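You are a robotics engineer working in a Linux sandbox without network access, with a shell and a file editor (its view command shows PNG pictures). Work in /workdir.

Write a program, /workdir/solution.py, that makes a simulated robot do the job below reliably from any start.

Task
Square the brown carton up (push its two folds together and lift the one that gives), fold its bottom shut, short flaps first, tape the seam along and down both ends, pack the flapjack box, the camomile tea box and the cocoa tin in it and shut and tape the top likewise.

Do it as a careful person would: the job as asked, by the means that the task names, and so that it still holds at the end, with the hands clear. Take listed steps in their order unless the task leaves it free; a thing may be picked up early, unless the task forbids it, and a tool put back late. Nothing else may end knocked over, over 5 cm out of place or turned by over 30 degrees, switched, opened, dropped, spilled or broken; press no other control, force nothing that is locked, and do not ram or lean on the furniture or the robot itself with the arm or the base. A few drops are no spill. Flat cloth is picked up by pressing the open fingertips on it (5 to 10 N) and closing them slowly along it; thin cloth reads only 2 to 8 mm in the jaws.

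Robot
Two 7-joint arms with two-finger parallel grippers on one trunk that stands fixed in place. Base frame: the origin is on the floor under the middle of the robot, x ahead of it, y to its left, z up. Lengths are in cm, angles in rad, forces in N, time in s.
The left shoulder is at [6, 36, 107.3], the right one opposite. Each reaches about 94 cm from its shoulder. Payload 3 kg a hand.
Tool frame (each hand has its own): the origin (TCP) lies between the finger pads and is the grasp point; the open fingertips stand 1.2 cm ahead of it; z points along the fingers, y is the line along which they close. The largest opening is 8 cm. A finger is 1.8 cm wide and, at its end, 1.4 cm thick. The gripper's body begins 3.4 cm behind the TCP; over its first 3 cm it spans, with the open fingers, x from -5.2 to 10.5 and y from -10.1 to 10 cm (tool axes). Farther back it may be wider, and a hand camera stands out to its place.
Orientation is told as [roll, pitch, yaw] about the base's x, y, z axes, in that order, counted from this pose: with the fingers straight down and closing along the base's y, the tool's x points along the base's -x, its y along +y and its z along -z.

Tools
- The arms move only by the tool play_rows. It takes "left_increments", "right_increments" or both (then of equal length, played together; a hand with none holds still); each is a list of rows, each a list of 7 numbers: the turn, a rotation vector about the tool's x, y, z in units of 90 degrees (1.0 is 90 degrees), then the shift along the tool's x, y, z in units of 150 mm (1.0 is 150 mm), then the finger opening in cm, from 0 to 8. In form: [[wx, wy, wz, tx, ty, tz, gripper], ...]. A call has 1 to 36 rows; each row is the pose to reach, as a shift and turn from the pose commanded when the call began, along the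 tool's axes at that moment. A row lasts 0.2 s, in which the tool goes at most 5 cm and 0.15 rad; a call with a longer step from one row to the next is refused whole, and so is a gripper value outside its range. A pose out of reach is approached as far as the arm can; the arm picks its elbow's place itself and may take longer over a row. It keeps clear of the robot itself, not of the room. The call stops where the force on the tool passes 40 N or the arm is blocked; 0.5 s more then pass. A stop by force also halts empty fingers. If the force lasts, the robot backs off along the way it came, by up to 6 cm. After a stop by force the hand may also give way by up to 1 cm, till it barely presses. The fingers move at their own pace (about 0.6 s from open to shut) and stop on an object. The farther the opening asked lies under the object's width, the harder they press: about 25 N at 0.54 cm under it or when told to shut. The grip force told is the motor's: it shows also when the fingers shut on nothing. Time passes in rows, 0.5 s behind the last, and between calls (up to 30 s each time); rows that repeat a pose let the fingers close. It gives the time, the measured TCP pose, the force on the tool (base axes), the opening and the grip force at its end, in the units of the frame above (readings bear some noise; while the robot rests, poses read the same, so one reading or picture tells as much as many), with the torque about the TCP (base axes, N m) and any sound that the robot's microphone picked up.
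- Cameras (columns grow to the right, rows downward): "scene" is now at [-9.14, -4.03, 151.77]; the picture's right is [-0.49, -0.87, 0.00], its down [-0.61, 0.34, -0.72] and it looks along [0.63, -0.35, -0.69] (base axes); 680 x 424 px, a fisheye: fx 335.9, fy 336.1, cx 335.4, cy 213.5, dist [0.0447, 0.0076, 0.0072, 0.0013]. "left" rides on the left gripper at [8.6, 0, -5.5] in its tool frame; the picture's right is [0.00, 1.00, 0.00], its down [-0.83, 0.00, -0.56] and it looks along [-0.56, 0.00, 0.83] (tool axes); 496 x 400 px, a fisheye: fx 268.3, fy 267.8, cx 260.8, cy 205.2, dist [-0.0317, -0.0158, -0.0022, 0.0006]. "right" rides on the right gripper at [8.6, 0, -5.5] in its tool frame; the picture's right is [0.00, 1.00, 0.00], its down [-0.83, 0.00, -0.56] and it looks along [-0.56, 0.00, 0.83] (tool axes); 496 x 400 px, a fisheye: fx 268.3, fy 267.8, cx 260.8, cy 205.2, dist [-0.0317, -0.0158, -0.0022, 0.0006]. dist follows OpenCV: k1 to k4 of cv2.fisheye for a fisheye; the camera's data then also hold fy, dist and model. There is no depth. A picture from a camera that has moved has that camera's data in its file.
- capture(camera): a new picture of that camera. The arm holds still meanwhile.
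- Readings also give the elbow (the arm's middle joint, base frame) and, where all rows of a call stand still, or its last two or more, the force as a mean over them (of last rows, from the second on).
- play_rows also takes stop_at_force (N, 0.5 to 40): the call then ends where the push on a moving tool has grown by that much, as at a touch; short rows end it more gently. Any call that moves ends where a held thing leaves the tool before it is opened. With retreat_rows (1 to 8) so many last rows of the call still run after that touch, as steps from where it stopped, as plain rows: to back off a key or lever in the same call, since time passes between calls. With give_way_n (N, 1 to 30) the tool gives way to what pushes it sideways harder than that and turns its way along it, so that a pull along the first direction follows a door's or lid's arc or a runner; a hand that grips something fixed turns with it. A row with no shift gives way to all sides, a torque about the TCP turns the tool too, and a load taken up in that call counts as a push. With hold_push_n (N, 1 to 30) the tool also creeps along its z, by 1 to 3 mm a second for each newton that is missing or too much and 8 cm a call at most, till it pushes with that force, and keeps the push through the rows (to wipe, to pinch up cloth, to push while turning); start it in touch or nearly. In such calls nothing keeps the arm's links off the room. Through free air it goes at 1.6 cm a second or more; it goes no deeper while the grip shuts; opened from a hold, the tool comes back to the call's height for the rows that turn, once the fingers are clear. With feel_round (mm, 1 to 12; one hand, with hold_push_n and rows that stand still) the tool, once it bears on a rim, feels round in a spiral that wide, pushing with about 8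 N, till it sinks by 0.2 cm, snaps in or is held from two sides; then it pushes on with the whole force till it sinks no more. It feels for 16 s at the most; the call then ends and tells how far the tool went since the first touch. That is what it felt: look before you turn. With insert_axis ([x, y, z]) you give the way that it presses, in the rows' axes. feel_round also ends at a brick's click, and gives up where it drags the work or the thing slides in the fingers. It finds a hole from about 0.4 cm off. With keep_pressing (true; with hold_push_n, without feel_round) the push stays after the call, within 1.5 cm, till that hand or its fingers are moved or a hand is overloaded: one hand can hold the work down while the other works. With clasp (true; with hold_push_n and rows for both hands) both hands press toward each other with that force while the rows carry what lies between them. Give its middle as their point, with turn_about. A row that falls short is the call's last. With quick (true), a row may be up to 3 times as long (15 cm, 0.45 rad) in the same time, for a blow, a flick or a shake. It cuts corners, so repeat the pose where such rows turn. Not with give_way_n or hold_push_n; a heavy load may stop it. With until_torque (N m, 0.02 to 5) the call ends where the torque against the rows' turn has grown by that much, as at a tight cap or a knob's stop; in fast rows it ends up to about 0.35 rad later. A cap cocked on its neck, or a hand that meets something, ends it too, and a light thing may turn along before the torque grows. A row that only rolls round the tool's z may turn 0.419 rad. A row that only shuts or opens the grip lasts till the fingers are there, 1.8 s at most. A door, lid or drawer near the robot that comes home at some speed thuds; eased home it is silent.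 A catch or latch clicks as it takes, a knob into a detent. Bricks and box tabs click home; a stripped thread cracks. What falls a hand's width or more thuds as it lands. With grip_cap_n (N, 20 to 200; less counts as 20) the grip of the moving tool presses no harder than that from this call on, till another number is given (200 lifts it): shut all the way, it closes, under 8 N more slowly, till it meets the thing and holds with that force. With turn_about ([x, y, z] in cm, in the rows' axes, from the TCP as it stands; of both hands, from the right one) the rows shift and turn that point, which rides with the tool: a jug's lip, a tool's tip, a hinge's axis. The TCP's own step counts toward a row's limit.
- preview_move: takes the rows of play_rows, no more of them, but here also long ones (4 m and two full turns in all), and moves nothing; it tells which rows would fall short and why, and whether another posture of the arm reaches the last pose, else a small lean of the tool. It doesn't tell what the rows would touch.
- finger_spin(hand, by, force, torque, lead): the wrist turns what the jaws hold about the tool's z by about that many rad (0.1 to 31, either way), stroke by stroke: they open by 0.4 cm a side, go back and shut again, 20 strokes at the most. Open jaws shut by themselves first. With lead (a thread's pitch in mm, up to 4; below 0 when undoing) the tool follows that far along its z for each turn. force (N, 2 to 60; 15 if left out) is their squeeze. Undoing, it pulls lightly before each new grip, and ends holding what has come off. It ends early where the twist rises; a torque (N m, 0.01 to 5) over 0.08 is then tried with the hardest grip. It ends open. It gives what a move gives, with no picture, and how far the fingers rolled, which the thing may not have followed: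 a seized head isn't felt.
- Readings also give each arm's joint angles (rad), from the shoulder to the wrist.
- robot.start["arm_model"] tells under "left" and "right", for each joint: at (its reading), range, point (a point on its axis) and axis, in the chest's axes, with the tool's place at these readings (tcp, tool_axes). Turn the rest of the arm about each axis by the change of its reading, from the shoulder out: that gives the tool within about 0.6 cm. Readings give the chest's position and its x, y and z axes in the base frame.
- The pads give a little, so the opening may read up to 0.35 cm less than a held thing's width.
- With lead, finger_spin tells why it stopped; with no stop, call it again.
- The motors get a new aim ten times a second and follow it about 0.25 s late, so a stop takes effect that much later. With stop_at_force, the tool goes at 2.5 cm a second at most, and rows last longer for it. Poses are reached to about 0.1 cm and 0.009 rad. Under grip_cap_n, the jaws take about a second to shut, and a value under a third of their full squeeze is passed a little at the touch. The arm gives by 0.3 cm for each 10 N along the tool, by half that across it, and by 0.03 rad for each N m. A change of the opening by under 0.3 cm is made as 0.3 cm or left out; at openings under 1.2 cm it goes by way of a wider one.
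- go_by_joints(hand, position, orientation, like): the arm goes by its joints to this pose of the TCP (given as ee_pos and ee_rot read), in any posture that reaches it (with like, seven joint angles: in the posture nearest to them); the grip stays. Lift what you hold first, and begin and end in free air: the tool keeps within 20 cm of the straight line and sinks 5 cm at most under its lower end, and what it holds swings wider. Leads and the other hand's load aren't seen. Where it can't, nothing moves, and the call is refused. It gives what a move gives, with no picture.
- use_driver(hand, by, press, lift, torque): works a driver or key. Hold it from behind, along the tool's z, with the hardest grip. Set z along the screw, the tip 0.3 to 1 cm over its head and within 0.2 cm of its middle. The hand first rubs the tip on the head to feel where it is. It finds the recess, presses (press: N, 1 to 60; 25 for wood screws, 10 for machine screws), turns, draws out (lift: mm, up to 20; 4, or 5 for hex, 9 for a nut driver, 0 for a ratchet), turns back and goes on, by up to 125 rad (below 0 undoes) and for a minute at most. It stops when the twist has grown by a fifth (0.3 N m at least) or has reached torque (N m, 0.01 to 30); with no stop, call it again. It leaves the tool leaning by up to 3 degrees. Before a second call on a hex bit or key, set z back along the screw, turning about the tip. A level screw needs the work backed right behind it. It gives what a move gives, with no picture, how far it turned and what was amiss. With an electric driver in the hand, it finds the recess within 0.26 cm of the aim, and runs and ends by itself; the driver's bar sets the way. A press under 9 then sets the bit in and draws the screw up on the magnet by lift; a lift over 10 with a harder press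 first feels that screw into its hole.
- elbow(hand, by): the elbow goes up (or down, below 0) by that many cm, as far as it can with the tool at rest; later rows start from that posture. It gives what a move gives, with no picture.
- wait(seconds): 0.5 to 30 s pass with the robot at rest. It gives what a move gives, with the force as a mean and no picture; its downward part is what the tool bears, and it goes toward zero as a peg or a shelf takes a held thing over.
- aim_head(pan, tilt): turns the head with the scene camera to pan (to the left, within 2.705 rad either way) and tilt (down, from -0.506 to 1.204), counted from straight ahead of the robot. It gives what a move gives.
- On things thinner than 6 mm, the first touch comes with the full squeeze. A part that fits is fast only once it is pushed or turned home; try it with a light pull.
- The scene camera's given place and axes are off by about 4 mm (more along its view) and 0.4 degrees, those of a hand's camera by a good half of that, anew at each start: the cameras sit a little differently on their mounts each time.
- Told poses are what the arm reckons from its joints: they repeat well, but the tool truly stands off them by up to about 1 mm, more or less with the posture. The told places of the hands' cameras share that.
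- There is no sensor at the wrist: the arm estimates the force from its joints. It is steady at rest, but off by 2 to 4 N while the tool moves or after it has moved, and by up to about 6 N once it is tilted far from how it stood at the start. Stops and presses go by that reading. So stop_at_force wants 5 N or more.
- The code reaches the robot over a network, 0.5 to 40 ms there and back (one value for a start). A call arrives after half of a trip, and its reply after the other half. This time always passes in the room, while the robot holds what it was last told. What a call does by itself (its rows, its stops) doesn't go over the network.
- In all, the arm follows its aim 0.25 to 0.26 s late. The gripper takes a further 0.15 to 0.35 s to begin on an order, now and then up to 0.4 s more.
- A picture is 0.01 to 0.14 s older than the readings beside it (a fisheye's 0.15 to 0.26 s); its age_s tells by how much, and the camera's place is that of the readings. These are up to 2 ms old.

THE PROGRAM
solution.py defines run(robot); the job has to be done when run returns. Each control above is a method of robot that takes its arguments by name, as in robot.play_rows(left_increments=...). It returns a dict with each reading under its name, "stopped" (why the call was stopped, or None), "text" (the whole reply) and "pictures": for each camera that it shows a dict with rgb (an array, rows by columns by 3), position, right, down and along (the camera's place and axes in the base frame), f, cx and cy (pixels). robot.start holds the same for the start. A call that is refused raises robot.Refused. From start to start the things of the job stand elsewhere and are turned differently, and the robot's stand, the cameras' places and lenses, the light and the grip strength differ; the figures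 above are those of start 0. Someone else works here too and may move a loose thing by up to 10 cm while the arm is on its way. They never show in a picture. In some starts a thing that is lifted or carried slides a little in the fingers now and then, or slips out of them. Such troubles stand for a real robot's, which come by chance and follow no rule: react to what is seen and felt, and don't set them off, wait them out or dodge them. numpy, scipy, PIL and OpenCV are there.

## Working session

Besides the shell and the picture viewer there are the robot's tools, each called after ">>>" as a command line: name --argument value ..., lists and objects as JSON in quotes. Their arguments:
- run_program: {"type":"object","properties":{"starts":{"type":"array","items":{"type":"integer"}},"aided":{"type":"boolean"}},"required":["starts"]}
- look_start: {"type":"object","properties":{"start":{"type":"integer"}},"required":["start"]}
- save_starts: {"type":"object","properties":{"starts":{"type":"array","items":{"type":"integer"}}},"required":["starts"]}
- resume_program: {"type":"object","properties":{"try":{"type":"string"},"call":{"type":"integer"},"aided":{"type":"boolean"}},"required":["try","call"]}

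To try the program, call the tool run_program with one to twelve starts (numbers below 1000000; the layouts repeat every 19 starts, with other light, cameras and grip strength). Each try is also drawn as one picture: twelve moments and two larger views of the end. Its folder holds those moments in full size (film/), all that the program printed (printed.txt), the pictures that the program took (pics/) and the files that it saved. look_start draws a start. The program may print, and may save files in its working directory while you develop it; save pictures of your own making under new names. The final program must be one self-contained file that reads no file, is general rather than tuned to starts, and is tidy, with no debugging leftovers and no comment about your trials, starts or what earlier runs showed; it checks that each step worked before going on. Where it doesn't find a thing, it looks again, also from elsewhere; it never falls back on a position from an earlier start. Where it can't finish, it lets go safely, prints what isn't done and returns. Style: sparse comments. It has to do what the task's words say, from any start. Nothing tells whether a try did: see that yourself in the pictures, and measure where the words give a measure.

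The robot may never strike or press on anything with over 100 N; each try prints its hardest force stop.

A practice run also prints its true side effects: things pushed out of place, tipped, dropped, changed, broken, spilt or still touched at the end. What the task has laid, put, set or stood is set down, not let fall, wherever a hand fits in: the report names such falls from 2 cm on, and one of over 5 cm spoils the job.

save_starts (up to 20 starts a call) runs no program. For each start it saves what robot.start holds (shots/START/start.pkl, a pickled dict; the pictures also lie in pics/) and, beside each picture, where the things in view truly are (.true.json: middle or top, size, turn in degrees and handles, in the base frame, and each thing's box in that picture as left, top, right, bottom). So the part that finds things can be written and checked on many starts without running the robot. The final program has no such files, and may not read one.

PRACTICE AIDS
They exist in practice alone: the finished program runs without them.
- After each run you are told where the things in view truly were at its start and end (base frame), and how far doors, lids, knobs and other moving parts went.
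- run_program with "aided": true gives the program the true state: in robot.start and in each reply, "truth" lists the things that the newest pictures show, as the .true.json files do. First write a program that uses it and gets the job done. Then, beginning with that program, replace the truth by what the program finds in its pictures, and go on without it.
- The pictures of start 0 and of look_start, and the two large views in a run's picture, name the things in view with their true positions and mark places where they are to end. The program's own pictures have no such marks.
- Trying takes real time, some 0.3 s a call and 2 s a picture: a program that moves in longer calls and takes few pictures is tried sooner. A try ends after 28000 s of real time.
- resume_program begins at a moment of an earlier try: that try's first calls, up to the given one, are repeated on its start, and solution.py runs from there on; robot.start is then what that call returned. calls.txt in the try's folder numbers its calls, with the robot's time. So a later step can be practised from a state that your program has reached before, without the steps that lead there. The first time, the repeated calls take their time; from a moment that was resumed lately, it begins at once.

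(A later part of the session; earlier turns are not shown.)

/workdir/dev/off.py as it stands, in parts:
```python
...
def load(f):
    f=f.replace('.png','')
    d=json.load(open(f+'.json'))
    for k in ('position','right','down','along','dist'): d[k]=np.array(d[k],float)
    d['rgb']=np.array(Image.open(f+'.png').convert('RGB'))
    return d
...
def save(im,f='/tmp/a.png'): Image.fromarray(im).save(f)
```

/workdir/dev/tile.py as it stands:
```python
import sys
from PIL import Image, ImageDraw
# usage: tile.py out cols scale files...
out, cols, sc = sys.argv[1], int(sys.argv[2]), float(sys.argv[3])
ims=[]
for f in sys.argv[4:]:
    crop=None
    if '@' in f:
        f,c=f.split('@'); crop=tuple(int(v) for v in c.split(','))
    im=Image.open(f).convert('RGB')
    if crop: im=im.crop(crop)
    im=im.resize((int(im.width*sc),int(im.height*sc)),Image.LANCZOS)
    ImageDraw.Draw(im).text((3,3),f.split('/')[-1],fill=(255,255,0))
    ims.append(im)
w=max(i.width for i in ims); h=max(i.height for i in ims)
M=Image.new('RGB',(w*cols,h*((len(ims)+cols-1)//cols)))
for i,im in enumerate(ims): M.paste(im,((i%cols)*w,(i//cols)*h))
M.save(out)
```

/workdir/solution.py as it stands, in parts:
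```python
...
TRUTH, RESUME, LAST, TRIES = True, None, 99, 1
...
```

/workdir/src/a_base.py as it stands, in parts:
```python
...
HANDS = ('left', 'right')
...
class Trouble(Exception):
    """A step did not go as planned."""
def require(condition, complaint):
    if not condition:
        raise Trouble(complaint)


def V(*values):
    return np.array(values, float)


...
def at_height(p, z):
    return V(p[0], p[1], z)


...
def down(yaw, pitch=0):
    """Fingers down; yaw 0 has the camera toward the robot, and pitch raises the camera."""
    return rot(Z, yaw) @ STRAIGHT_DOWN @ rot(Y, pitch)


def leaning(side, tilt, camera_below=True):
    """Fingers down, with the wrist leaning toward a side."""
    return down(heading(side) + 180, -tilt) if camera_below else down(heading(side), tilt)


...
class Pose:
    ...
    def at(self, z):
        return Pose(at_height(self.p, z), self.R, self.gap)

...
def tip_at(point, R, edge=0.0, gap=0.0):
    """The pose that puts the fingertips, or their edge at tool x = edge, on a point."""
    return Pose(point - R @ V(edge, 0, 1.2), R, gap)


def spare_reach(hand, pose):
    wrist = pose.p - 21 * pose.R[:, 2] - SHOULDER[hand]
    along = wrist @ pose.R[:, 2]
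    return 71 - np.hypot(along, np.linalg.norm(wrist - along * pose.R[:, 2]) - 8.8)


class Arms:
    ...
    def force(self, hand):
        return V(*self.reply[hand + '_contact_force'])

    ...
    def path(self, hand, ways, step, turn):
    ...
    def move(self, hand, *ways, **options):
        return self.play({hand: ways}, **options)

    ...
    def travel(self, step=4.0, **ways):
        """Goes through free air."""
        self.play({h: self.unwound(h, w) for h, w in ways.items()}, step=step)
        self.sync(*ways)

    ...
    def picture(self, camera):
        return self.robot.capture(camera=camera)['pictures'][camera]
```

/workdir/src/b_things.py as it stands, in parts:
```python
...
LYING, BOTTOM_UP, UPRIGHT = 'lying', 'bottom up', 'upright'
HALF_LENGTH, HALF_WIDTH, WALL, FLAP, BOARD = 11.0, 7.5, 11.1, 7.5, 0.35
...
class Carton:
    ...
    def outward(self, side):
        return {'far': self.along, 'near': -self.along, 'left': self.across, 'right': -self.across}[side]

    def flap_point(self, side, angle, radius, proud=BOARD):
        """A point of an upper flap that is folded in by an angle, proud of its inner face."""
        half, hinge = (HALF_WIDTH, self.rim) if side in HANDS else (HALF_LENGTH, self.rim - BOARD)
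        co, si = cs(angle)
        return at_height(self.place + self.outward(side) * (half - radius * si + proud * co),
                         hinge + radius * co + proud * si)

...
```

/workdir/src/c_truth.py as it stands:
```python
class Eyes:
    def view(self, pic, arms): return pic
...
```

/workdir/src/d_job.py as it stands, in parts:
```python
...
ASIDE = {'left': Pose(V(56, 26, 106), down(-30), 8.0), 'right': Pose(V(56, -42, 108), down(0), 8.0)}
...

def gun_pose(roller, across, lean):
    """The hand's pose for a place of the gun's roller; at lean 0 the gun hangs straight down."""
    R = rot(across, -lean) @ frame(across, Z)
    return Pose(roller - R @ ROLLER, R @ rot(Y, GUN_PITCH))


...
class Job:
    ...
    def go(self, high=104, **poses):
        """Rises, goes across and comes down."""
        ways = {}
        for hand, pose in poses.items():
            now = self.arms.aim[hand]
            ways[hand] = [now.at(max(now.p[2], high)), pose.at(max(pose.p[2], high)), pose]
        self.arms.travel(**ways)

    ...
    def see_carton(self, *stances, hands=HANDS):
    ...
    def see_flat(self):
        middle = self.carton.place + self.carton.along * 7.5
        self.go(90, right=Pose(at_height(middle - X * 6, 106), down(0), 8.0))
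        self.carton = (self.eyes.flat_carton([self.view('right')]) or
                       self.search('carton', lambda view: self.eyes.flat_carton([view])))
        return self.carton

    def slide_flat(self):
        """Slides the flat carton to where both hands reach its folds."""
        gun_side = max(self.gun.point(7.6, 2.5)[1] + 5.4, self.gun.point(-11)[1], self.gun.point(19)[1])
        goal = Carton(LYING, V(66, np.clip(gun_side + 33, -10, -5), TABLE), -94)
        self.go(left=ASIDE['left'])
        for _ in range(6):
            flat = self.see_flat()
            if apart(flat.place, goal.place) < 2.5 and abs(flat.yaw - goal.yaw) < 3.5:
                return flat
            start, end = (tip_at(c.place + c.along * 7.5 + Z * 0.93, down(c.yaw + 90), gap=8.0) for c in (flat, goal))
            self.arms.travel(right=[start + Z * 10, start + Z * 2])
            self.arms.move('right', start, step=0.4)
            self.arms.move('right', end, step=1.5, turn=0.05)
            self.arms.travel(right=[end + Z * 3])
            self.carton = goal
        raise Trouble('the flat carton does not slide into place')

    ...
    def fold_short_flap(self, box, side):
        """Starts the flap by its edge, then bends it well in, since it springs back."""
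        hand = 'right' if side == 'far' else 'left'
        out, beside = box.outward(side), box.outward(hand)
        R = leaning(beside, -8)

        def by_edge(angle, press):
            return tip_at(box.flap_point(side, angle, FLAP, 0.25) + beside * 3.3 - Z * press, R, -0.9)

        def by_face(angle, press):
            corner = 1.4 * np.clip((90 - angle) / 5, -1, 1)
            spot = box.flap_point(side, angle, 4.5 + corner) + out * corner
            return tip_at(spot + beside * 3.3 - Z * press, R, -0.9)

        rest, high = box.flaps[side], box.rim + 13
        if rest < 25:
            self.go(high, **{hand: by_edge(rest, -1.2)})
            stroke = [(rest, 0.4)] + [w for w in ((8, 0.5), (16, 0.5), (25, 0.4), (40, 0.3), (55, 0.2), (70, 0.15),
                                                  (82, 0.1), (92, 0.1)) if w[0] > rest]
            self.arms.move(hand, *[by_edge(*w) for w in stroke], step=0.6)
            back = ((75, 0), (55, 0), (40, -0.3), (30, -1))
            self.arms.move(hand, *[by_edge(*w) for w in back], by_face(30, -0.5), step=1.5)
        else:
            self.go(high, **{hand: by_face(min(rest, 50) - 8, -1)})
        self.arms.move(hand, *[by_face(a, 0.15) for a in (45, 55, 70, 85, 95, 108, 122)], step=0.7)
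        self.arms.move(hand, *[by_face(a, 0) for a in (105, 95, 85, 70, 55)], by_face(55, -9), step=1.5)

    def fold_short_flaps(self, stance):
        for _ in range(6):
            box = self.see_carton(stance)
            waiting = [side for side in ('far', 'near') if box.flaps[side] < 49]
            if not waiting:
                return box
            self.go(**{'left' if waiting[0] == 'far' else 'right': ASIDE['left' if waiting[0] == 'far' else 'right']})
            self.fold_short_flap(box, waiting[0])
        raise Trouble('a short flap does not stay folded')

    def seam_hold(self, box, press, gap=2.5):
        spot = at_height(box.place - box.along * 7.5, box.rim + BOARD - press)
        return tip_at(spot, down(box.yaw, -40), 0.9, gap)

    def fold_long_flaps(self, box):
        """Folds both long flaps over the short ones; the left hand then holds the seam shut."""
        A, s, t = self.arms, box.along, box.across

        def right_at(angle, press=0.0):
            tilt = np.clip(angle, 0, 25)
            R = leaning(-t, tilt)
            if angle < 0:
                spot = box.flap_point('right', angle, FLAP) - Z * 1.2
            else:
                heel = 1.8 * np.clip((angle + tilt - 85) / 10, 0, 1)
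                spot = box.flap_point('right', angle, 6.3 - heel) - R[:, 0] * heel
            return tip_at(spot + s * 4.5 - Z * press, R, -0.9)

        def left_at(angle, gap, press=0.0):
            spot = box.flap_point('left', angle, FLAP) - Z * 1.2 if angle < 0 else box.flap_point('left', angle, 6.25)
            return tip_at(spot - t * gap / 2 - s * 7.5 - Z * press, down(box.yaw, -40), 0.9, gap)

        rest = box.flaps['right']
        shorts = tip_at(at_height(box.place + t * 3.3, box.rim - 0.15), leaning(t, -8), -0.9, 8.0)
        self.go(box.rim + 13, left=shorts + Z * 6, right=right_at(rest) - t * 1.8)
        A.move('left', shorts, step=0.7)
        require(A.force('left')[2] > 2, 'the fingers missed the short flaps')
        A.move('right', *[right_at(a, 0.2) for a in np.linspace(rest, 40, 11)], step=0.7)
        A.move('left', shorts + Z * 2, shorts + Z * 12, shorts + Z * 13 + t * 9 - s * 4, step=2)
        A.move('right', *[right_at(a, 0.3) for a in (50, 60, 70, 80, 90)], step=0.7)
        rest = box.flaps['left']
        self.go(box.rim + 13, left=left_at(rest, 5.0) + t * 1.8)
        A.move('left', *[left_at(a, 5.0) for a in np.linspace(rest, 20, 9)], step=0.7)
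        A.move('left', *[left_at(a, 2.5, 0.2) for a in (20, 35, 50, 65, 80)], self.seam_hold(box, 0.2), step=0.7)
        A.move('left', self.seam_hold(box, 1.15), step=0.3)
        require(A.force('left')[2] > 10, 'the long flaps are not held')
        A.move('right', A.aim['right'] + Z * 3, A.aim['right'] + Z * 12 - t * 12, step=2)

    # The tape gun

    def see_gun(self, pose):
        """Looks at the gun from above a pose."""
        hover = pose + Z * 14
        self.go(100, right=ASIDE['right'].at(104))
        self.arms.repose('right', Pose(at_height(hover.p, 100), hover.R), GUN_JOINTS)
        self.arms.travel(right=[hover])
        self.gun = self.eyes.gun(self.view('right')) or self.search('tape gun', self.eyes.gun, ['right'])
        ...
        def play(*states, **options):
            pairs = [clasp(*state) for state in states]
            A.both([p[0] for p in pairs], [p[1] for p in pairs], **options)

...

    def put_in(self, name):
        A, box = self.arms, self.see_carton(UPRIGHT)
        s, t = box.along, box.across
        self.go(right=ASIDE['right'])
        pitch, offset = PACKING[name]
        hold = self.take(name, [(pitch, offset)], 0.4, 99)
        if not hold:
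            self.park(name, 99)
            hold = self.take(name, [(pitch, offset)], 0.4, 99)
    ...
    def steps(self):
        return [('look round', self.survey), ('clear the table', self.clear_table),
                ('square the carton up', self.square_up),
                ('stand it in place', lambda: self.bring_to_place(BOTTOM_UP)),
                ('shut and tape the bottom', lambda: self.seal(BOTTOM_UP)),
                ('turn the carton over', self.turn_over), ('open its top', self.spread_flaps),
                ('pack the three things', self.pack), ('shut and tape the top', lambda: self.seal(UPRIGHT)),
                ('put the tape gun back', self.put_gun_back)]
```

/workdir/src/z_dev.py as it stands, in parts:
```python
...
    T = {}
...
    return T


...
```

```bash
    def table_edges(self, views): return TrueEyes.table_edges(self, views)
    def flat_carton(self, views): return TrueEyes.flat_carton(self, views)
    def carton(self, views, guess, stances): return TrueEyes.carton(self, views, guess, stances)
    def gun(self, view): return TrueEyes.gun(self, view)
    def item(self, view, name, guess=None): return TrueEyes.item(self, view, name, guess)


E
cat > src/z_dev.py <<'E'
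import pickle, os, time, traceback
np.set_printoptions(precision=1, suppress=True)


def facts(views):
    T = {}
    for v in views:
        v = v if isinstance(v, dict) else v.pic
        T.update({t['name'].replace('brown carton ', ''): t for t in v.get('truth', [])})
    return T


class TrueEyes:
    def table_edges(self, views):
        p = views[0] if isinstance(views[0], dict) else views[0].pic
        def prof(P):
            d = P - p['position']; x, y, z = d @ p['right'], d @ p['down'], d @ p['along']
            r = np.hypot(x, y); t = np.arctan2(r, z); k = p['dist']
            s = t * (1 + k[0]*t**2 + k[1]*t**4 + k[2]*t**6 + k[3]*t**8) / r
            g = cv2.remap(p['rgb'], (p['f']*x*s+p['cx']).astype('f4'), (p['fy']*y*s+p['cy']).astype('f4'), 1).astype(float).mean(2)
            return np.log(np.median(g, 1))
        xs = np.arange(43, 58, .2); ys = np.arange(28, 60, .2)
        g = prof(np.stack(np.broadcast_arrays(xs[:, None], np.arange(-10, 28, .5)[None], 74.), -1)); f = xs[2:-2][np.argmax(g[4:]-g[:-4])]
        g = prof(np.stack(np.broadcast_arrays(np.arange(57, 85, .5)[None], ys[:, None], 74.), -1)); l = ys[2:-2][np.argmax((g[:-4]-g[4:]) > 0.15)+1]
        return f, l

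    def flat_carton(self, views):
        c = TrueEyes.carton(self, views, None, [LYING])
        return c

    def carton(self, views, guess, stances):
        T = facts(views); c = T.get('brown carton')
        if not c: return None
        skew = next((T[k]['now'] if 'back' not in k else 180 - T[k]['now'] for k in ('left wall', 'right wall', 'back wall') if k in T), 87)
        p = V(*c['centre'][:2], TABLE)
        if c['tilt'] < 30: return Carton(LYING, p, c['yaw'], skew)
        up = c['centre'][2] < 83
        a = toward(c['yaw']); n = toward(c['yaw'] + (-90 if up else 90))
        M = p + a * 7.5 * cs(skew)[0] + n * 7.67
        end = 'top' if up else 'bottom'
        names = dict(right='front', left='back', near='right' if up else 'left', far='left' if up else 'right')
        flaps = {k: T.get(f'{v} {end} flap', {}).get('now', 90) for k, v in names.items()}
        return Carton(UPRIGHT if up else BOTTOM_UP, M, wrap(c['yaw'] + 180 * up), skew, flaps)

    def gun(self, view):
        g = facts([view]).get('red tape gun')
        if not g: return None
        u = toward(g['yaw']); v = toward(g['yaw'] + 90); c = V(*g['centre'][:2], TABLE)
        over = (V(*g['handles'][0]) - c) @ v > 0
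        return Gun(c - 4.2 * u + (1.5 if over else -1.5) * v, g['yaw'], bool(over))

    def item(self, view, name, guess=None):
        t = facts([view]).get(name)
        if not t: return None
        L, W, H = SIZES[name]
        if 45 < t['tilt'] < 135: W, H = H, W
        return Block(V(*t['centre'][:2], TABLE), t['yaw'], (L, W, H), name)


class Counting:
    def __init__(self, robot, n):
        self.r, self.n, self.Refused, self.start, self.stage = robot, n, robot.Refused, robot.start, ''
    def __getattr__(self, name):
        def call(**kw):
            self.n += 1
            out = getattr(self.r, name)(**kw)
            if name == 'capture':
                pic = out['pictures'][kw['camera']]; pic['truth'] = out.get('truth', [])
                pic['camera'], pic['call'], pic['stage'] = kw['camera'], self.n, self.stage
                pic['reply'] = {k: v for k, v in JOB.arms.reply.items() if k.startswith(('left_', 'right_'))}
                pic['guess'] = repr(JOB.carton)
                pickle.dump({k: v for k, v in pic.items() if k != 'rgb'}, open('%03d_%s.pkl' % (self.n, kw['camera']), 'wb'))
            elif 'out of reach' in out['text']:
                print('  SHORT', self.n, [l[:20] + l[55:] for l in out['text'].split('\n') if 'out of reach' in l])
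            if name != 'capture' and out['stopped'] and 'as was asked' not in out['stopped']: print('  STOP', self.n, out['stopped'][:110])
            return out
        return call


def brief(x):
    if isinstance(x, Carton): return '%s (%.1f,%.1f) %.1f sk%.0f %s' % (x.stance, *x.place[:2], x.yaw, x.skew, ' '.join('%s%.0f' % (k[0], v) for k, v in x.flaps.items()))
    if isinstance(x, Gun): return '(%.1f,%.1f) %.1f %s' % (*x.place[:2], x.yaw, 'OVER' if x.overturned else '')
    if isinstance(x, Block): return '%s (%.1f,%.1f) %.0f h%.1f' % (x.name[:4], *x.place[:2], x.yaw, x.size[2])
    return str(np.round(x, 1) if isinstance(x, tuple) else x)


def logged(name):
    f = getattr(Eyes, name)
    def g(self, *a, **k):
        t0 = time.process_time(); out = f(self, *a, **k); extra = ''
        first = a[0] if isinstance(a[0], list) else [a[0]]
        if facts(first) and not TRUTH and hasattr(TrueEyes, name): extra = ' | true ' + brief(getattr(TrueEyes, name)(self, *a, **k))
        print(' ', JOB.robot.n, name, brief(out) + extra, '%.0fs' % (time.process_time() - t0) if time.process_time() - t0 > 3 else '')
        return out
    setattr(Eyes, name, g)


def note(self, way, top, s):
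    A = self.arms; m = A.measured('right'); q = m.p + m.R @ rot(Y, -GUN_PITCH) @ ROLLER - top; F = A.force('right')
    T = rot(Y, GUN_PITCH) @ m.R.T @ V(*A.reply['right_torque'])
    snd = ' '.join(l for l in A.reply['text'].split('\n') if 'heard' in l)
    print('    %.1f,%.1f,%d d%.2f,%.2f F%.0f,%.0f T%.2f w%.2f L%.0f %s' % (*way, q @ s - way[0], q[2] - way[1], F @ s, F[2], T[2], A.width('right'), A.force('left')[2], 'r' * snd.count('rip') + 'S' * snd.count('snap')))


def run(robot):
    global JOB
    for n in ('table_edges', 'flat_carton', 'carton', 'gun', 'item', 'taped', 'inside'):
        if hasattr(Eyes, n): logged(n)
    Job.note = note
    JOB = job = Job(Counting(robot, RESUME['call'] if RESUME else 0))
    first = 0
    if RESUME:
        first = RESUME['stage']
        for k, v in eval(RESUME['state'], {**globals(), 'array': np.array, 'np': np}).items(): setattr(job, k, v)
        for h in HANDS: job.arms.aim[h].gap = job.arms.width(h) if job.arms.width(h) < 7.7 else 8.0
    for i, (name, step) in enumerate(job.steps()):
        if i < first or i > LAST: continue
        job.robot.stage = name
        with np.printoptions(precision=3):
            state = repr({k: v for k, v in vars(job).items() if k not in ('robot', 'arms', 'eyes')})
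        open('stages.txt', 'a').write(repr(dict(stage=i, call=job.robot.n, state=state)) + '\n')
        print('==', i, name, job.robot.n)
        for attempt in range(TRIES):
            try:
                step(); break
            except (Trouble, robot.Refused) as trouble:
                print('  at', job.robot.n, [f.name + ':%d' % f.lineno for f in traceback.extract_tb(trouble.__traceback__)][1:5], job.arms.force('left'), job.arms.force('right'), job.arms.width('left'), job.arms.width('right'))
                job.robot.capture(camera='scene')
                job.recover(trouble)
        else:
            print('FAILED', name); return
    print('DONE', job.robot.n)
E
cat > mk.py <<'E'
import sys, argparse
p=argparse.ArgumentParser(); p.add_argument('--truth',action='store_true'); p.add_argument('--resume',nargs=2); p.add_argument('--last',type=int,default=99); p.add_argument('--tries',type=int,default=3); p.add_argument('--final',action='store_true'); p.add_argument('--extra')
a=p.parse_args(); R=lambda f: open('/workdir/src/'+f).read()
s=R('a_base.py')+R('b_things.py')+R('c_truth.py' if a.truth else 'c_see.py')+R('d_job.py')
if a.final: s+=R('e_run.py')
else:
    res=None
    if a.resume:
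        res=[r for r in map(eval,open(f'/workdir/runs/{a.resume[0]}/stages.txt')) if r['stage']==int(a.resume[1])][0]; print('resume at call',res['call'])
    s+=f'TRUTH, RESUME, LAST, TRIES = {a.truth}, {res!r}, {a.last}, {a.tries}\n'+R('z_dev.py')
    if a.extra: s+=open(a.extra).read()
open('/workdir/solution.py','w').write(s); compile(s,'solution.py','exec')
E
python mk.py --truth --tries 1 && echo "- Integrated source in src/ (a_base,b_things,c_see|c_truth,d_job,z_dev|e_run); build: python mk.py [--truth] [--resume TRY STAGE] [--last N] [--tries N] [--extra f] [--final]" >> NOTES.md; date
```

```text
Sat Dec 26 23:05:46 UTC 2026
```

>>> run_program --starts '[0]' --aided true

```text
start 0: the program ran to its end; ended at 103 s after 78 calls; force stops 0; side effects: none; picture: runs/050_start0/film.png
truly, at the start (base frame, cm): brown carton middle [73.9, -19.0, 74.2], turned -99.0 degrees; flapjack box middle [78.9, 4.9, 76.1], turned 88.0 degrees; brown carton inside top [69.0, -18.3, 81.8], turned -99.0 degrees; camomile tea box middle [89.8, 18.7, 76.4], turned 162.0 degrees; cocoa tin middle [64.2, 3.4, 76.8], turned -133.0 degrees; brown carton back bottom flap middle [62.4, -32.4, 75.1], turned to 0.0 degrees (shut 90.0, open 0.0); brown carton front bottom flap middle [64.6, -17.6, 74.2], turned to 0.0 degrees (shut 90.0, open 0.0); brown carton left bottom flap middle [65.5, -14.2, 74.8], turned to 0.0 degrees (shut 90.0, open 0.0); brown carton back wall middle [71.6, -33.8, 75.1], turned to 178.0 degrees (shut 90.0, open 0.0); brown carton left wall middle [74.4, -15.5, 74.8], turned to 2.0 degrees (shut 90.0, open 0.0)
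truly, at the end (base frame, cm): brown carton middle [66.9, -10.2, 74.2], turned -99.0 degrees; flapjack box middle [68.8, 33.0, 76.1], turned 90.0 degrees; brown carton inside top [62.0, -9.4, 81.8], turned -99.0 degrees; camomile tea box middle [78.2, 33.0, 76.4], turned 90.0 degrees; cocoa tin middle [59.2, 33.0, 76.8], turned -162.0 degrees; brown carton back wall middle [64.6, -25.0, 75.1], turned to 178.0 degrees (shut 90.0, open 0.0); brown carton left wall middle [67.4, -6.7, 74.8], turned to 2.0 degrees (shut 90.0, open 0.0); brown carton back bottom flap middle [55.3, -23.6, 75.1], turned to 0.0 degrees (shut 90.0, open 0.0); brown carton back top flap middle [73.9, -26.5, 75.1], turned to 0.0 degrees (shut 90.0, open 0.0); brown carton front bottom flap middle [57.6, -8.8, 74.2], turned to 0.0 degrees (shut 90.0, open 0.0); brown carton front top flap middle [76.2, -11.7, 74.2], turned to 0.0 degrees (shut 90.0, open 0.0); brown carton left bottom flap middle [58.6, -5.4, 74.8], turned to 0.0 degrees (shut 90.0, open 0.0); brown carton left top flap middle [76.3, -8.1, 74.8], turned to 0.0 degrees (shut 90.0, open 0.0); red tape gun middle [76.4, -55.2, 76.9], turned 17.0 degrees; carton leaflet middle [108.2, -12.4, 87.3], turned -102.0 degrees
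truly, parts that move: brown carton back bottom flap turns from 90 (shut) to 0 (open) degrees: 0 at the start, 0 to 0 on the way, 0 at the end; brown carton front bottom flap turns from 90 (shut) to 0 (open) degrees: 0 at the start, 0 to 0 on the way, 0 at the end; brown carton left bottom flap turns from 90 (shut) to 0 (open) degrees: 0 at the start, 0 to 0 on the way, 0 at the end; brown carton back wall turns from 90 (shut) to 0 (open) degrees: 178 at the start, 178 to 178 on the way, 178 at the end; brown carton left wall turns from 90 (shut) to 0 (open) degrees: 2 at the start, 2 to 2 on the way, 2 at the end; brown carton back top flap turns from 90 (shut) to 0 (open) degrees: 0 at the start, 0 to 0 on the way, 0 at the end; stapler arm turns from 0 (shut) to 9 (open) degrees: -0 at the start, -0 to -0 on the way, -0 at the end; brown carton left top flap turns from 90 (shut) to 0 (open) degrees: 0 at the start, 0 to 0 on the way, 0 at the end
== 0 look round 0
  4 table_edges [52.2 49.2] 
  4 flat_carton None 
  6 flat_carton None 
  8 flat_carton None 
  10 flat_carton lying (73.9,-19.0) -99.0 sk2  
  10 gun (72.8,-57.9) 17.0  
  10 item coco (64.2,3.4) -133 h5.6 
  10 item flap (78.9,4.9) 88 h4.2 
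  10 item camo (89.8,18.7) 162 h4.8 
== 1 clear the table 10
  13 item camo (89.8,18.7) 162 h4.8 
  22 item flap (78.9,4.9) 88 h4.2 
  31 item coco (64.2,3.4) -133 h5.6 
== 2 square the carton up 38
  41 flat_carton lying (73.9,-19.0) -99.0 sk2  
  47 flat_carton lying (68.5,-11.1) -103.0 sk2  
  53 flat_carton lying (67.5,-10.4) -101.0 sk2  
  59 flat_carton lying (67.4,-10.4) -101.0 sk2  
  65 flat_carton lying (67.1,-10.3) -100.0 sk2  
  71 flat_carton lying (67.0,-10.2) -99.0 sk2  
  at 75 ['square_up:653', 'slide_flat:580'] [ 0.2 -1.9 -0.5] [-0.5  1.3  1.5] 7.98 8.0
Trouble: the flat carton does not slide into place
FAILED square the carton up
```

```bash
cd /workdir && python - <<'E'
import re
s=open('src/d_job.py').read()
a=s.index("            start, end = (tip_at(c.place + c.along * 7.5"); b=s.index("        raise Trouble('the flat carton does not slide")
s=s[:a]+'''            spots, end = {'left': (-6, 0.55), 'right': (21, 0.9)}, goal
            if spare_reach('left', pressing(flat, *spots['left'])) < 2:
                middle = flat.place + flat.along * 7.5
                shift = V(min(0, 65 - middle[0]), goal.place[1] - 7.5 - middle[1], 0)
                spots, end = {'right': (7.5, 0.9)}, replace(flat, place=flat.place + shift)
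            stages = [replace(flat, place=flat.place + (end.place - flat.place) * k,
                              yaw=flat.yaw + (end.yaw - flat.yaw) * k) for k in np.linspace(0, 1, 9)]
            ways = {h: [pressing(stage, *spot) for stage in stages] for h, spot in spots.items()}
            self.go(90, **{h: w[0] + Z * 1.5 for h, w in ways.items()})
            self.arms.play({h: w[:1] for h, w in ways.items()}, step=0.4)
            self.arms.play(ways, step=1.5, turn=0.06)
            self.arms.play({h: [w[-1] + Z * 3] for h, w in ways.items()})
            self.carton = end
'''+s[b:]
s=s.replace('''        self.go(left=ASIDE['left'])
        for _ in range(6):
            flat = self.see_flat()''','''
        def pressing(flat, along, height):
            return tip_at(flat.place + flat.along * along + Z * height, down(flat.yaw + 90), gap=3.0)

        for _ in range(6):
            flat = self.see_flat()''')
s=s.replace('''        self.go(90, right=Pose(at_height(middle - X * 6, 106), down(0), 8.0))''','''        self.go(90, left=ASIDE['left'], right=Pose(at_height(middle - X * 6, 106), down(0), 8.0))''')
open('src/d_job.py','w').write(s)
s=open('src/z_dev.py').read()
s=s.replace("        T = facts(views); c = T.get('brown carton')\n","        T = facts(views)\n        if TRUTH and 'brown carton' not in T: T = {**facts([JOB.arms.picture('scene')]), **T}\n        c = T.get('brown carton')\n")
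open('src/z_dev.py','w').write(s)
E
python mk.py --truth --tries 1 --resume 050_start0 2; ls runs/050_start0 | head -5
```

```text
resume at call 38
003_left.pkl
004_right.pkl
006_left.pkl
008_right.pkl
010_left.pkl
```

>>> resume_program --try "050_start0" --call 38 --aided true

```text
start 0: the program ran to its end; ended at 243 s after 93 calls; force stops 1, the hardest at 47 N; side effects: none; picture: runs/051_start0/film.png
truly, at the start (base frame, cm): brown carton middle [73.9, -19.0, 74.2], turned -99.0 degrees; flapjack box middle [78.9, 4.9, 76.1], turned 88.0 degrees; brown carton inside top [69.0, -18.3, 81.8], turned -99.0 degrees; camomile tea box middle [89.8, 18.7, 76.4], turned 162.0 degrees; cocoa tin middle [64.2, 3.4, 76.8], turned -133.0 degrees; brown carton back bottom flap middle [62.4, -32.4, 75.1], turned to 0.0 degrees (shut 90.0, open 0.0); brown carton front bottom flap middle [64.6, -17.6, 74.2], turned to 0.0 degrees (shut 90.0, open 0.0); brown carton left bottom flap middle [65.5, -14.2, 74.8], turned to 0.0 degrees (shut 90.0, open 0.0); brown carton back wall middle [71.6, -33.8, 75.1], turned to 178.0 degrees (shut 90.0, open 0.0); brown carton left wall middle [74.4, -15.5, 74.8], turned to 2.0 degrees (shut 90.0, open 0.0)
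truly, at the end (base frame, cm): brown carton middle [59.5, 1.8, 87.1], turned 39.0 degrees; flapjack box middle [68.8, 33.0, 76.1], turned 90.0 degrees; brown carton inside top [54.7, 7.8, 92.1], turned 39.0 degrees; camomile tea box middle [78.2, 33.0, 76.4], turned 90.0 degrees; cocoa tin middle [59.2, 33.0, 76.8], turned -162.0 degrees; brown carton front bottom flap middle [59.8, 1.6, 96.5], turned to -5.5 degrees (shut 90.0, open 0.0); brown carton left bottom flap middle [49.3, 2.9, 94.6], turned to 53.8 degrees (shut 90.0, open 0.0); brown carton right bottom flap middle [61.4, 13.7, 94.5], turned to 54.2 degrees (shut 90.0, open 0.0); brown carton back bottom flap middle [50.9, 15.0, 96.5], turned to -5.6 degrees (shut 90.0, open 0.0); brown carton left wall middle [46.7, 1.2, 87.1], turned to 83.2 degrees (shut 90.0, open 0.0); brown carton back wall middle [51.2, 14.7, 87.1], turned to 96.8 degrees (shut 90.0, open 0.0); brown carton right wall middle [64.0, 15.4, 87.1], turned to 83.2 degrees (shut 90.0, open 0.0); brown carton front top flap middle [59.8, 1.6, 77.8], turned to -5.8 degrees (shut 90.0, open 0.0); brown carton left top flap middle [46.7, 1.2, 78.1], turned to 0.8 degrees (shut 90.0, open 0.0); brown carton back top flap middle [51.2, 14.7, 77.8], turned to 1.2 degrees (shut 90.0, open 0.0)
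truly, parts that move: brown carton back bottom flap turns from 90 (shut) to 0 (open) degrees: 0 at the start, -7.4 to 0 on the way, -5.6 at the end; brown carton front bottom flap turns from 90 (shut) to 0 (open) degrees: 0 at the start, -14.5 to 14.9 on the way, -5.5 at the end; brown carton left bottom flap turns from 90 (shut) to 0 (open) degrees: 0 at the start, 0 to 107.7 on the way, 53.8 at the end; brown carton back wall turns from 90 (shut) to 0 (open) degrees: 178 at the start, 88.5 to 178 on the way, 96.8 at the end; brown carton left wall turns from 90 (shut) to 0 (open) degrees: 2 at the start, 2 to 91.5 on the way, 83.2 at the end; brown carton back top flap turns from 90 (shut) to 0 (open) degrees: 0 at the start, 0 to 4 on the way, 1.2 at the end; stapler arm turns from 0 (shut) to 9 (open) degrees: -0 at the start, -0 to -0 on the way, -0 at the end; brown carton left top flap turns from 90 (shut) to 0 (open) degrees: 0 at the start, 0 to 0.8 on the way, 0.8 at the end
== 2 square the carton up 38
  40 flat_carton lying (73.9,-19.0) -99.0 sk2  
  46 flat_carton lying (66.9,-11.0) -98.0 sk2  
  52 flat_carton lying (66.0,-10.1) -94.0 sk2  
  76 carton lying (67.6,-8.4) -87.0 sk86  
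  88 carton bottom up (66.2,-9.9) -90.0 sk86 r0 l-2 n0 f53 
== 3 stand it in place 88
  91 carton bottom up (66.2,-9.9) -90.0 sk86 r0 l-2 n0 f53 
  101 carton bottom up (63.9,-2.2) -33.0 sk84 r-0 l-3 n0 f53 
== 4 shut and tape the bottom 101
  104 carton bottom up (63.9,-2.2) -33.0 sk84 r-0 l-3 n0 f53 
  113 carton bottom up (64.2,-1.8) -35.0 sk87 r-1 l-1 n94 f39 
  120 carton bottom up (64.2,-1.9) -37.0 sk87 r-1 l-1 n54 f85 
  STOP 128 stopped in row 16 (left hand): the force on the tool passed its limit at 47 N (the readings are from after the
  at 128 ['<lambda>:1002', 'seal:890', 'fold_long_flaps:765', 'move:195'] [1.1 0.1 3.5] [-0.2  0.4  0.2] 2.51 0.0
Trouble: stopped in row 16 (left hand): the force on the tool passed its limit at 47 N (the readings are from after the stop); the commanded pose is now the measured one
FAILED shut and tape the bottom
```

```bash
cd /workdir && ls runs/051_start0/film runs/051_start0/pics | tr '\n' ' '; tail -12 runs/051_start0/calls.txt | tr '\n' ';'; python dev/tile.py /tmp/a.png 3 0.9 runs/051_start0/pics/{075_left,076_right,119_left,120_right}.png runs/051_start0/pics/129_scene.png@100,50,596,424 runs/051_start0/pics/040_right.png
```

```text
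runs/051_start0/film: 00_0s.png 01_19s.png 02_38s.png 03_52s.png 04_72s.png 05_89s.png 06_110s.png 07_136s.png 08_162s.png 09_186s.png 10_223s.png 11_243s.png  runs/051_start0/pics: 049_right.json 049_right.png 056_right.json 056_right.png 064_right.json 064_right.png 094_left.json 094_left.png 095_right.json 095_right.png 109_left.json 109_left.png 110_right.json 110_right.png 112_left.json 112_left.png 113_right.json 113_right.png 125_left.json 125_left.png 126_right.json 126_right.png 128_left.json 128_left.png 129_right.json 129_right.png 139_left.json 139_left.png 140_right.json 140_right.png 147_left.json 147_left.png 148_right.json 148_right.png 159_scene.json 159_scene.png 120 214.1 s capture;121 218.1 s play_rows;122 220.4 s play_rows;123 223.5 s play_rows;124 226.2 s play_rows;125 228.7 s play_rows;126 232.6 s play_rows;127 235.3 s play_rows;128 239.7 s play_rows;129 239.7 s capture;130 241.9 s play_rows;131 243.2 s play_rows;Traceback (most recent call last):
  File "/workdir/dev/tile.py", line 10, in <module>
    im=Image.open(f).convert('RGB')
       ~~~~~~~~~~^^^
    fp = builtins.open(filename, "rb")
FileNotFoundError: [Errno 2] No such file or directory: 'runs/051_start0/pics/075_left.png'
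```

View /tmp/a.png

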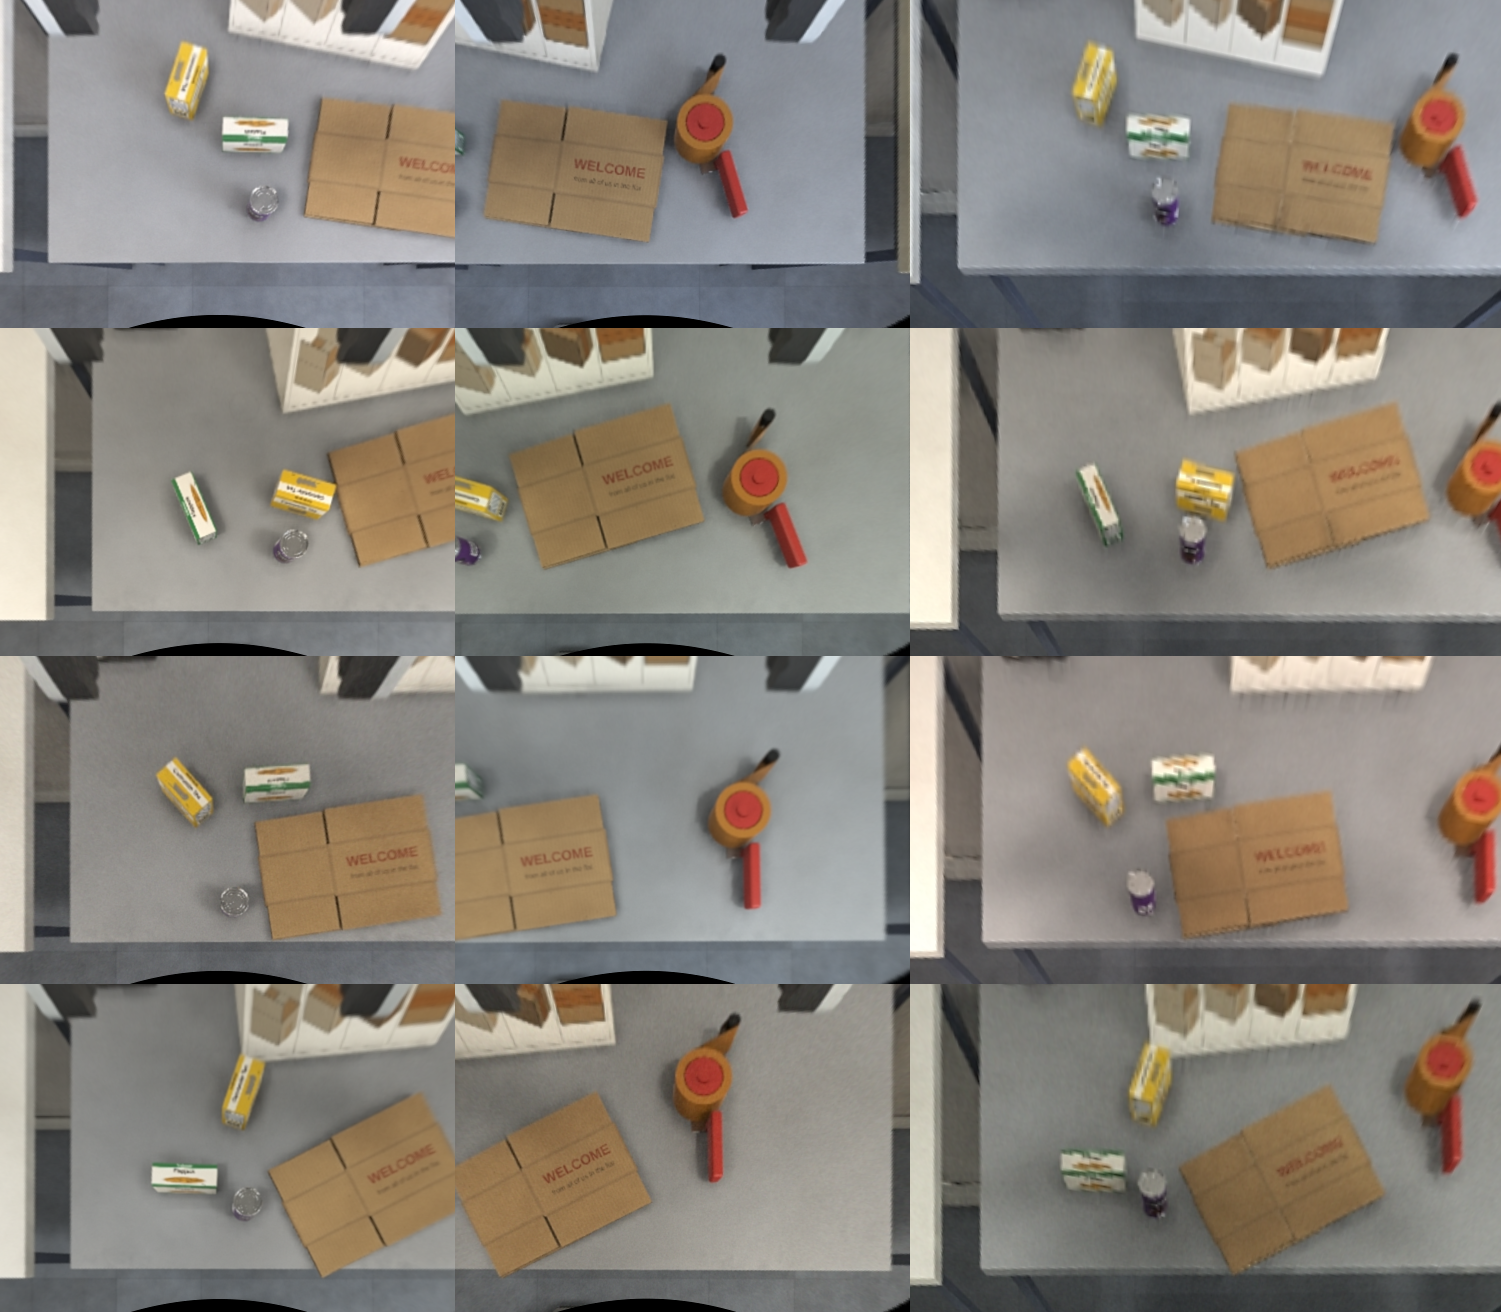

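```bash
cd /workdir && sed -i "s/pickle.dump({k: v for k, v in pic.items() if k != 'rgb'}, /pickle.dump({**pic, 'rgb': cv2.imencode('.png', pic['rgb'])[1]}, /" src/z_dev.py && cat > dev/v.py <<'E'
import sys, glob, pickle, os, cv2, numpy as np
from PIL import Image, ImageDraw
def loadp(f):
    p=pickle.load(open(f,'rb'))
    if 'rgb' in p: p['rgb']=cv2.imdecode(p['rgb'],1)
    else:
        d=os.path.dirname(f); A=sorted(glob.glob(d+'/*.pkl')); B=[b for b in sorted(glob.glob(d+'/pics/*.png')) if not os.path.basename(b).startswith('000')]
        p['rgb']=np.array(Image.open(B[A.index(f)]).convert('RGB'))
    return p
def find(run,n): return glob.glob(f'/workdir/runs/{run}*/{int(n):03d}_*.pkl')[0]
def tile(ims,cols,sc=1.0,out='/tmp/a.png',labels=None):
    ims=[Image.fromarray(i).resize((int(i.shape[1]*sc),int(i.shape[0]*sc)),Image.LANCZOS) for i in ims]
    w=max(i.width for i in ims); h=max(i.height for i in ims)
    M=Image.new('RGB',(w*cols,h*((len(ims)+cols-1)//cols)))
    for k,im in enumerate(ims):
        if labels: ImageDraw.Draw(im).text((3,3),labels[k],fill=(255,255,0))
        M.paste(im,((k%cols)*w,(k//cols)*h))
    M.save(out)
if __name__=='__main__':
    if os.path.exists('/tmp/a.png'): os.remove('/tmp/a.png')
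    ims=[];L=[]
    for a in sys.argv[3:]:
        if ':' in a: run,a=a.split(':')
        if a[0]=='f': im=np.array(Image.open(glob.glob(f'/workdir/runs/{run}*/film/{int(a[1:]):02d}_*')[0]).convert('RGB')); im=cv2.resize(im,(496,im.shape[0]*496//im.shape[1]),interpolation=cv2.INTER_AREA)
        else:
            p=loadp(find(run,a)); im=p['rgb'][24:,100:596] if p['camera']=='scene' else p['rgb'][::-1,::-1]
        ims.append(np.ascontiguousarray(im)); L.append(run+':'+a)
    tile(ims,int(sys.argv[1]),float(sys.argv[2]),labels=L)
E
python dev/v.py 3 0.9 051:75 76 119 120 129 40
```

```text
(no output)
```

View /tmp/a.png

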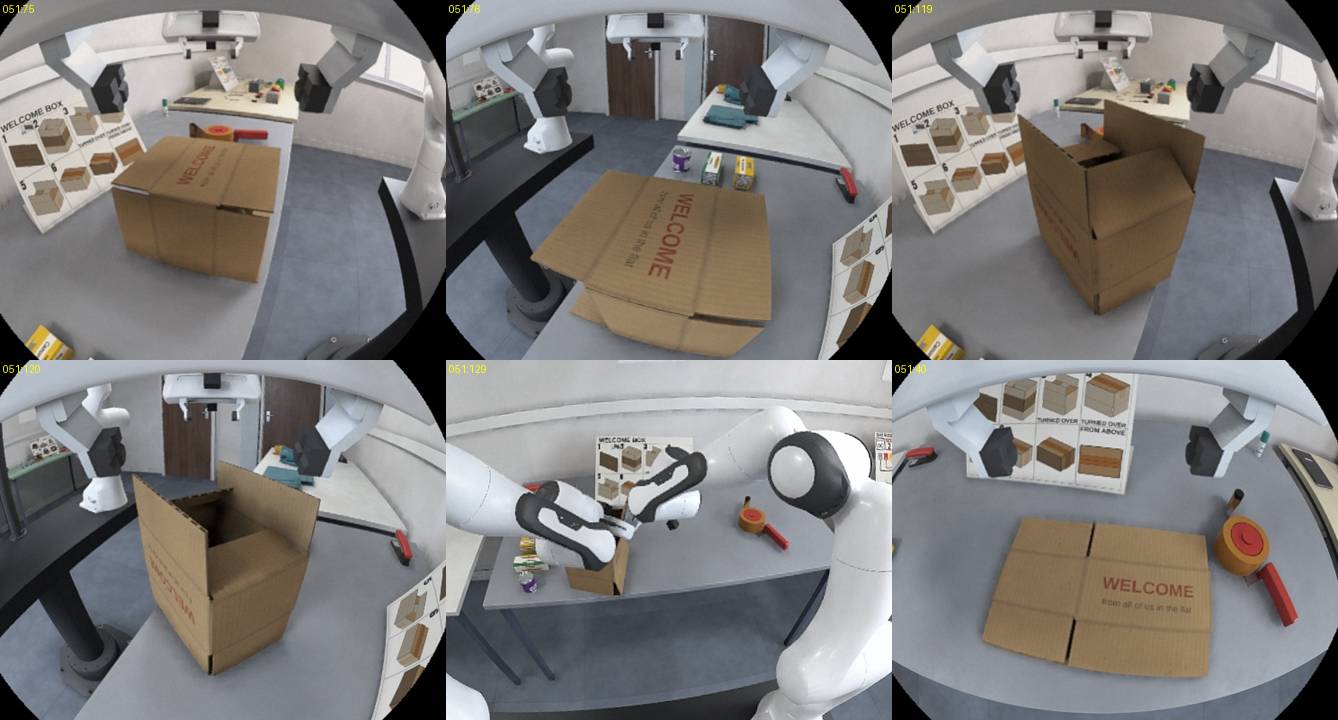

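```bash
cd /workdir && python - <<'E'
s=open('src/d_job.py').read()
a=s.index("    def fold_long_flaps"); b=s.index("    # The tape gun")
s=s[:a]+'''    def fold_long_flaps(self, box):
        """Folds both long flaps over the short ones by their edges; the left hand then holds the seam shut."""
        A, s, t = self.arms, box.along, box.across

        def right_at(angle, press, radius=FLAP):
            spot = box.flap_point('right', angle, radius) + s * 4.5 - Z * press
            return tip_at(spot, leaning(-t, 25), 0.9 * np.clip((angle - 65) / 10, 0, 1))

        def left_at(angle, press):
            return tip_at(box.flap_point('left', angle, FLAP, 0.25) - s * 7.5 - Z * press, down(box.yaw, -40), 0.9)

        def press_edge(hand, pose_at, last):
            first = box.flaps[hand]
            self.go(box.rim + 13, **{hand: pose_at(first, -1.2)})
            A.move(hand, pose_at(first, 0.4), step=0.4)
            A.move(hand, *[pose_at(a, edge_press(a)) for a in np.linspace(first, max(first, last), 8)], step=0.5)
            require(A.force(hand)[2] > 2, f'the fingers slid off the {hand} flap')

        if box.flaps['right'] < 30:
            shorts = tip_at(at_height(box.place + t * 3.2, box.rim - 1.9), down(box.yaw - 90), gap=8.0)
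            self.go(box.rim + 13, left=shorts + Z * 8)
            A.move('left', shorts + Z * 2.5, step=1)
            A.move('left', shorts, step=0.5)
            press_edge('right', right_at, 42)
            A.move('left', shorts + Z * 4, step=0.7)
            A.travel(left=[shorts + Z * 13, shorts + Z * 15 + t * 9 - s * 4])
        else:
            press_edge('right', right_at, 42)
        A.move('right', right_at(54, 0.35), right_at(65, 0.3), step=0.6)
        press_edge('left', left_at, 55)
        A.move('right', right_at(77, 0.3, 6.4), right_at(90, 0.3, 5.4), step=0.6)
        A.move('left', left_at(70, 0.15), left_at(82, 0.1), self.seam_hold(box, 0.1, 0.0), step=0.6)
        A.move('left', self.seam_hold(box, 0.1))
        A.move('left', self.seam_hold(box, 1.15), step=0.3)
        require(A.force('left')[2] > 10, 'the long flaps are not held')
        A.move('right', A.aim['right'] + Z * 3, A.aim['right'] + Z * 12 - t * 12, step=2)

'''+s[b:]
s=s.replace('''def gun_pose(''','''def edge_press(angle):
    """How far to press on a flap's edge so that it follows the fingertip."""
    return np.interp(angle, (0, 8, 20, 40, 55, 82), (0.4, 0.5, 0.5, 0.35, 0.25, 0.1))


def gun_pose(''',1)
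a=s.index("            stroke = [(rest, 0.4)]"); b=s.index("            back = ((75, 0)")
s=s[:a]+'''            self.arms.move(hand, *[by_edge(a, edge_press(a)) for a in np.linspace(rest, 92, 12)], step=0.6)
'''+s[b:]
a=s.index("    def fold_short_flaps"); b=s.index("    def seam_hold")
s=s[:a]+'''    def fold_short_flaps(self, stance):
        box = self.see_carton(stance)
        waiting = ['far', 'near'] if max(box.flaps[h] for h in HANDS) < 25 else []
        for _ in range(5):
            if not waiting:
                return box
            self.fold_short_flap(box, waiting.pop(0))
            box = self.see_carton(stance)
            waiting = waiting or [side for side in ('far', 'near') if box.flaps[side] < 47]
        raise Trouble('a short flap does not stay folded')

'''+s[b:]
s=s.replace('''        rest, high = box.flaps[side], box.rim + 13
''','''        rest, high = box.flaps[side], box.rim + 13
        other = 'left' if hand == 'right' else 'right'
        self.go(**{other: ASIDE[other].at(110)})
''')
s=s.replace('''    def put_in(self, name):''','''    def raise_flaps(self):
        """Pushes the spread flaps up again, from both sides at once."""
        for last in (22, 30, 38, None):
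            box = self.see_carton(UPRIGHT)
            if min(box.flaps[h] for h in HANDS) > -14:
                return
            require(last, 'the top flaps do not come up')

            def pushing(side, angle):
                spot = box.flap_point(side, angle, FLAP) - Z * 1.2 if angle < 0 else box.flap_point(side, angle, 6.3)
                return tip_at(spot, leaning(box.outward(side), max(angle, 0)), -0.9)

            starts = {h: pushing(h, box.flaps[h]) + box.outward(h) * 2 for h in HANDS}
            self.go(box.rim + 13, **starts)
            self.arms.play({h: [pushing(h, a) for a in np.linspace(box.flaps[h], last, 10)] for h in HANDS}, step=0.8)
            self.arms.play({h: [pushing(h, -25) + box.outward(h) * 2] for h in HANDS}, step=1.5)

    def put_in(self, name):''')
s=s.replace("('pack the three things', self.pack), ","('pack the three things', self.pack), ('raise the top flaps', self.raise_flaps),\n                ")
open('src/d_job.py','w').write(s)
E
python mk.py --truth --tries 1 --resume 051_start0 4
```

```text
resume at call 101
```

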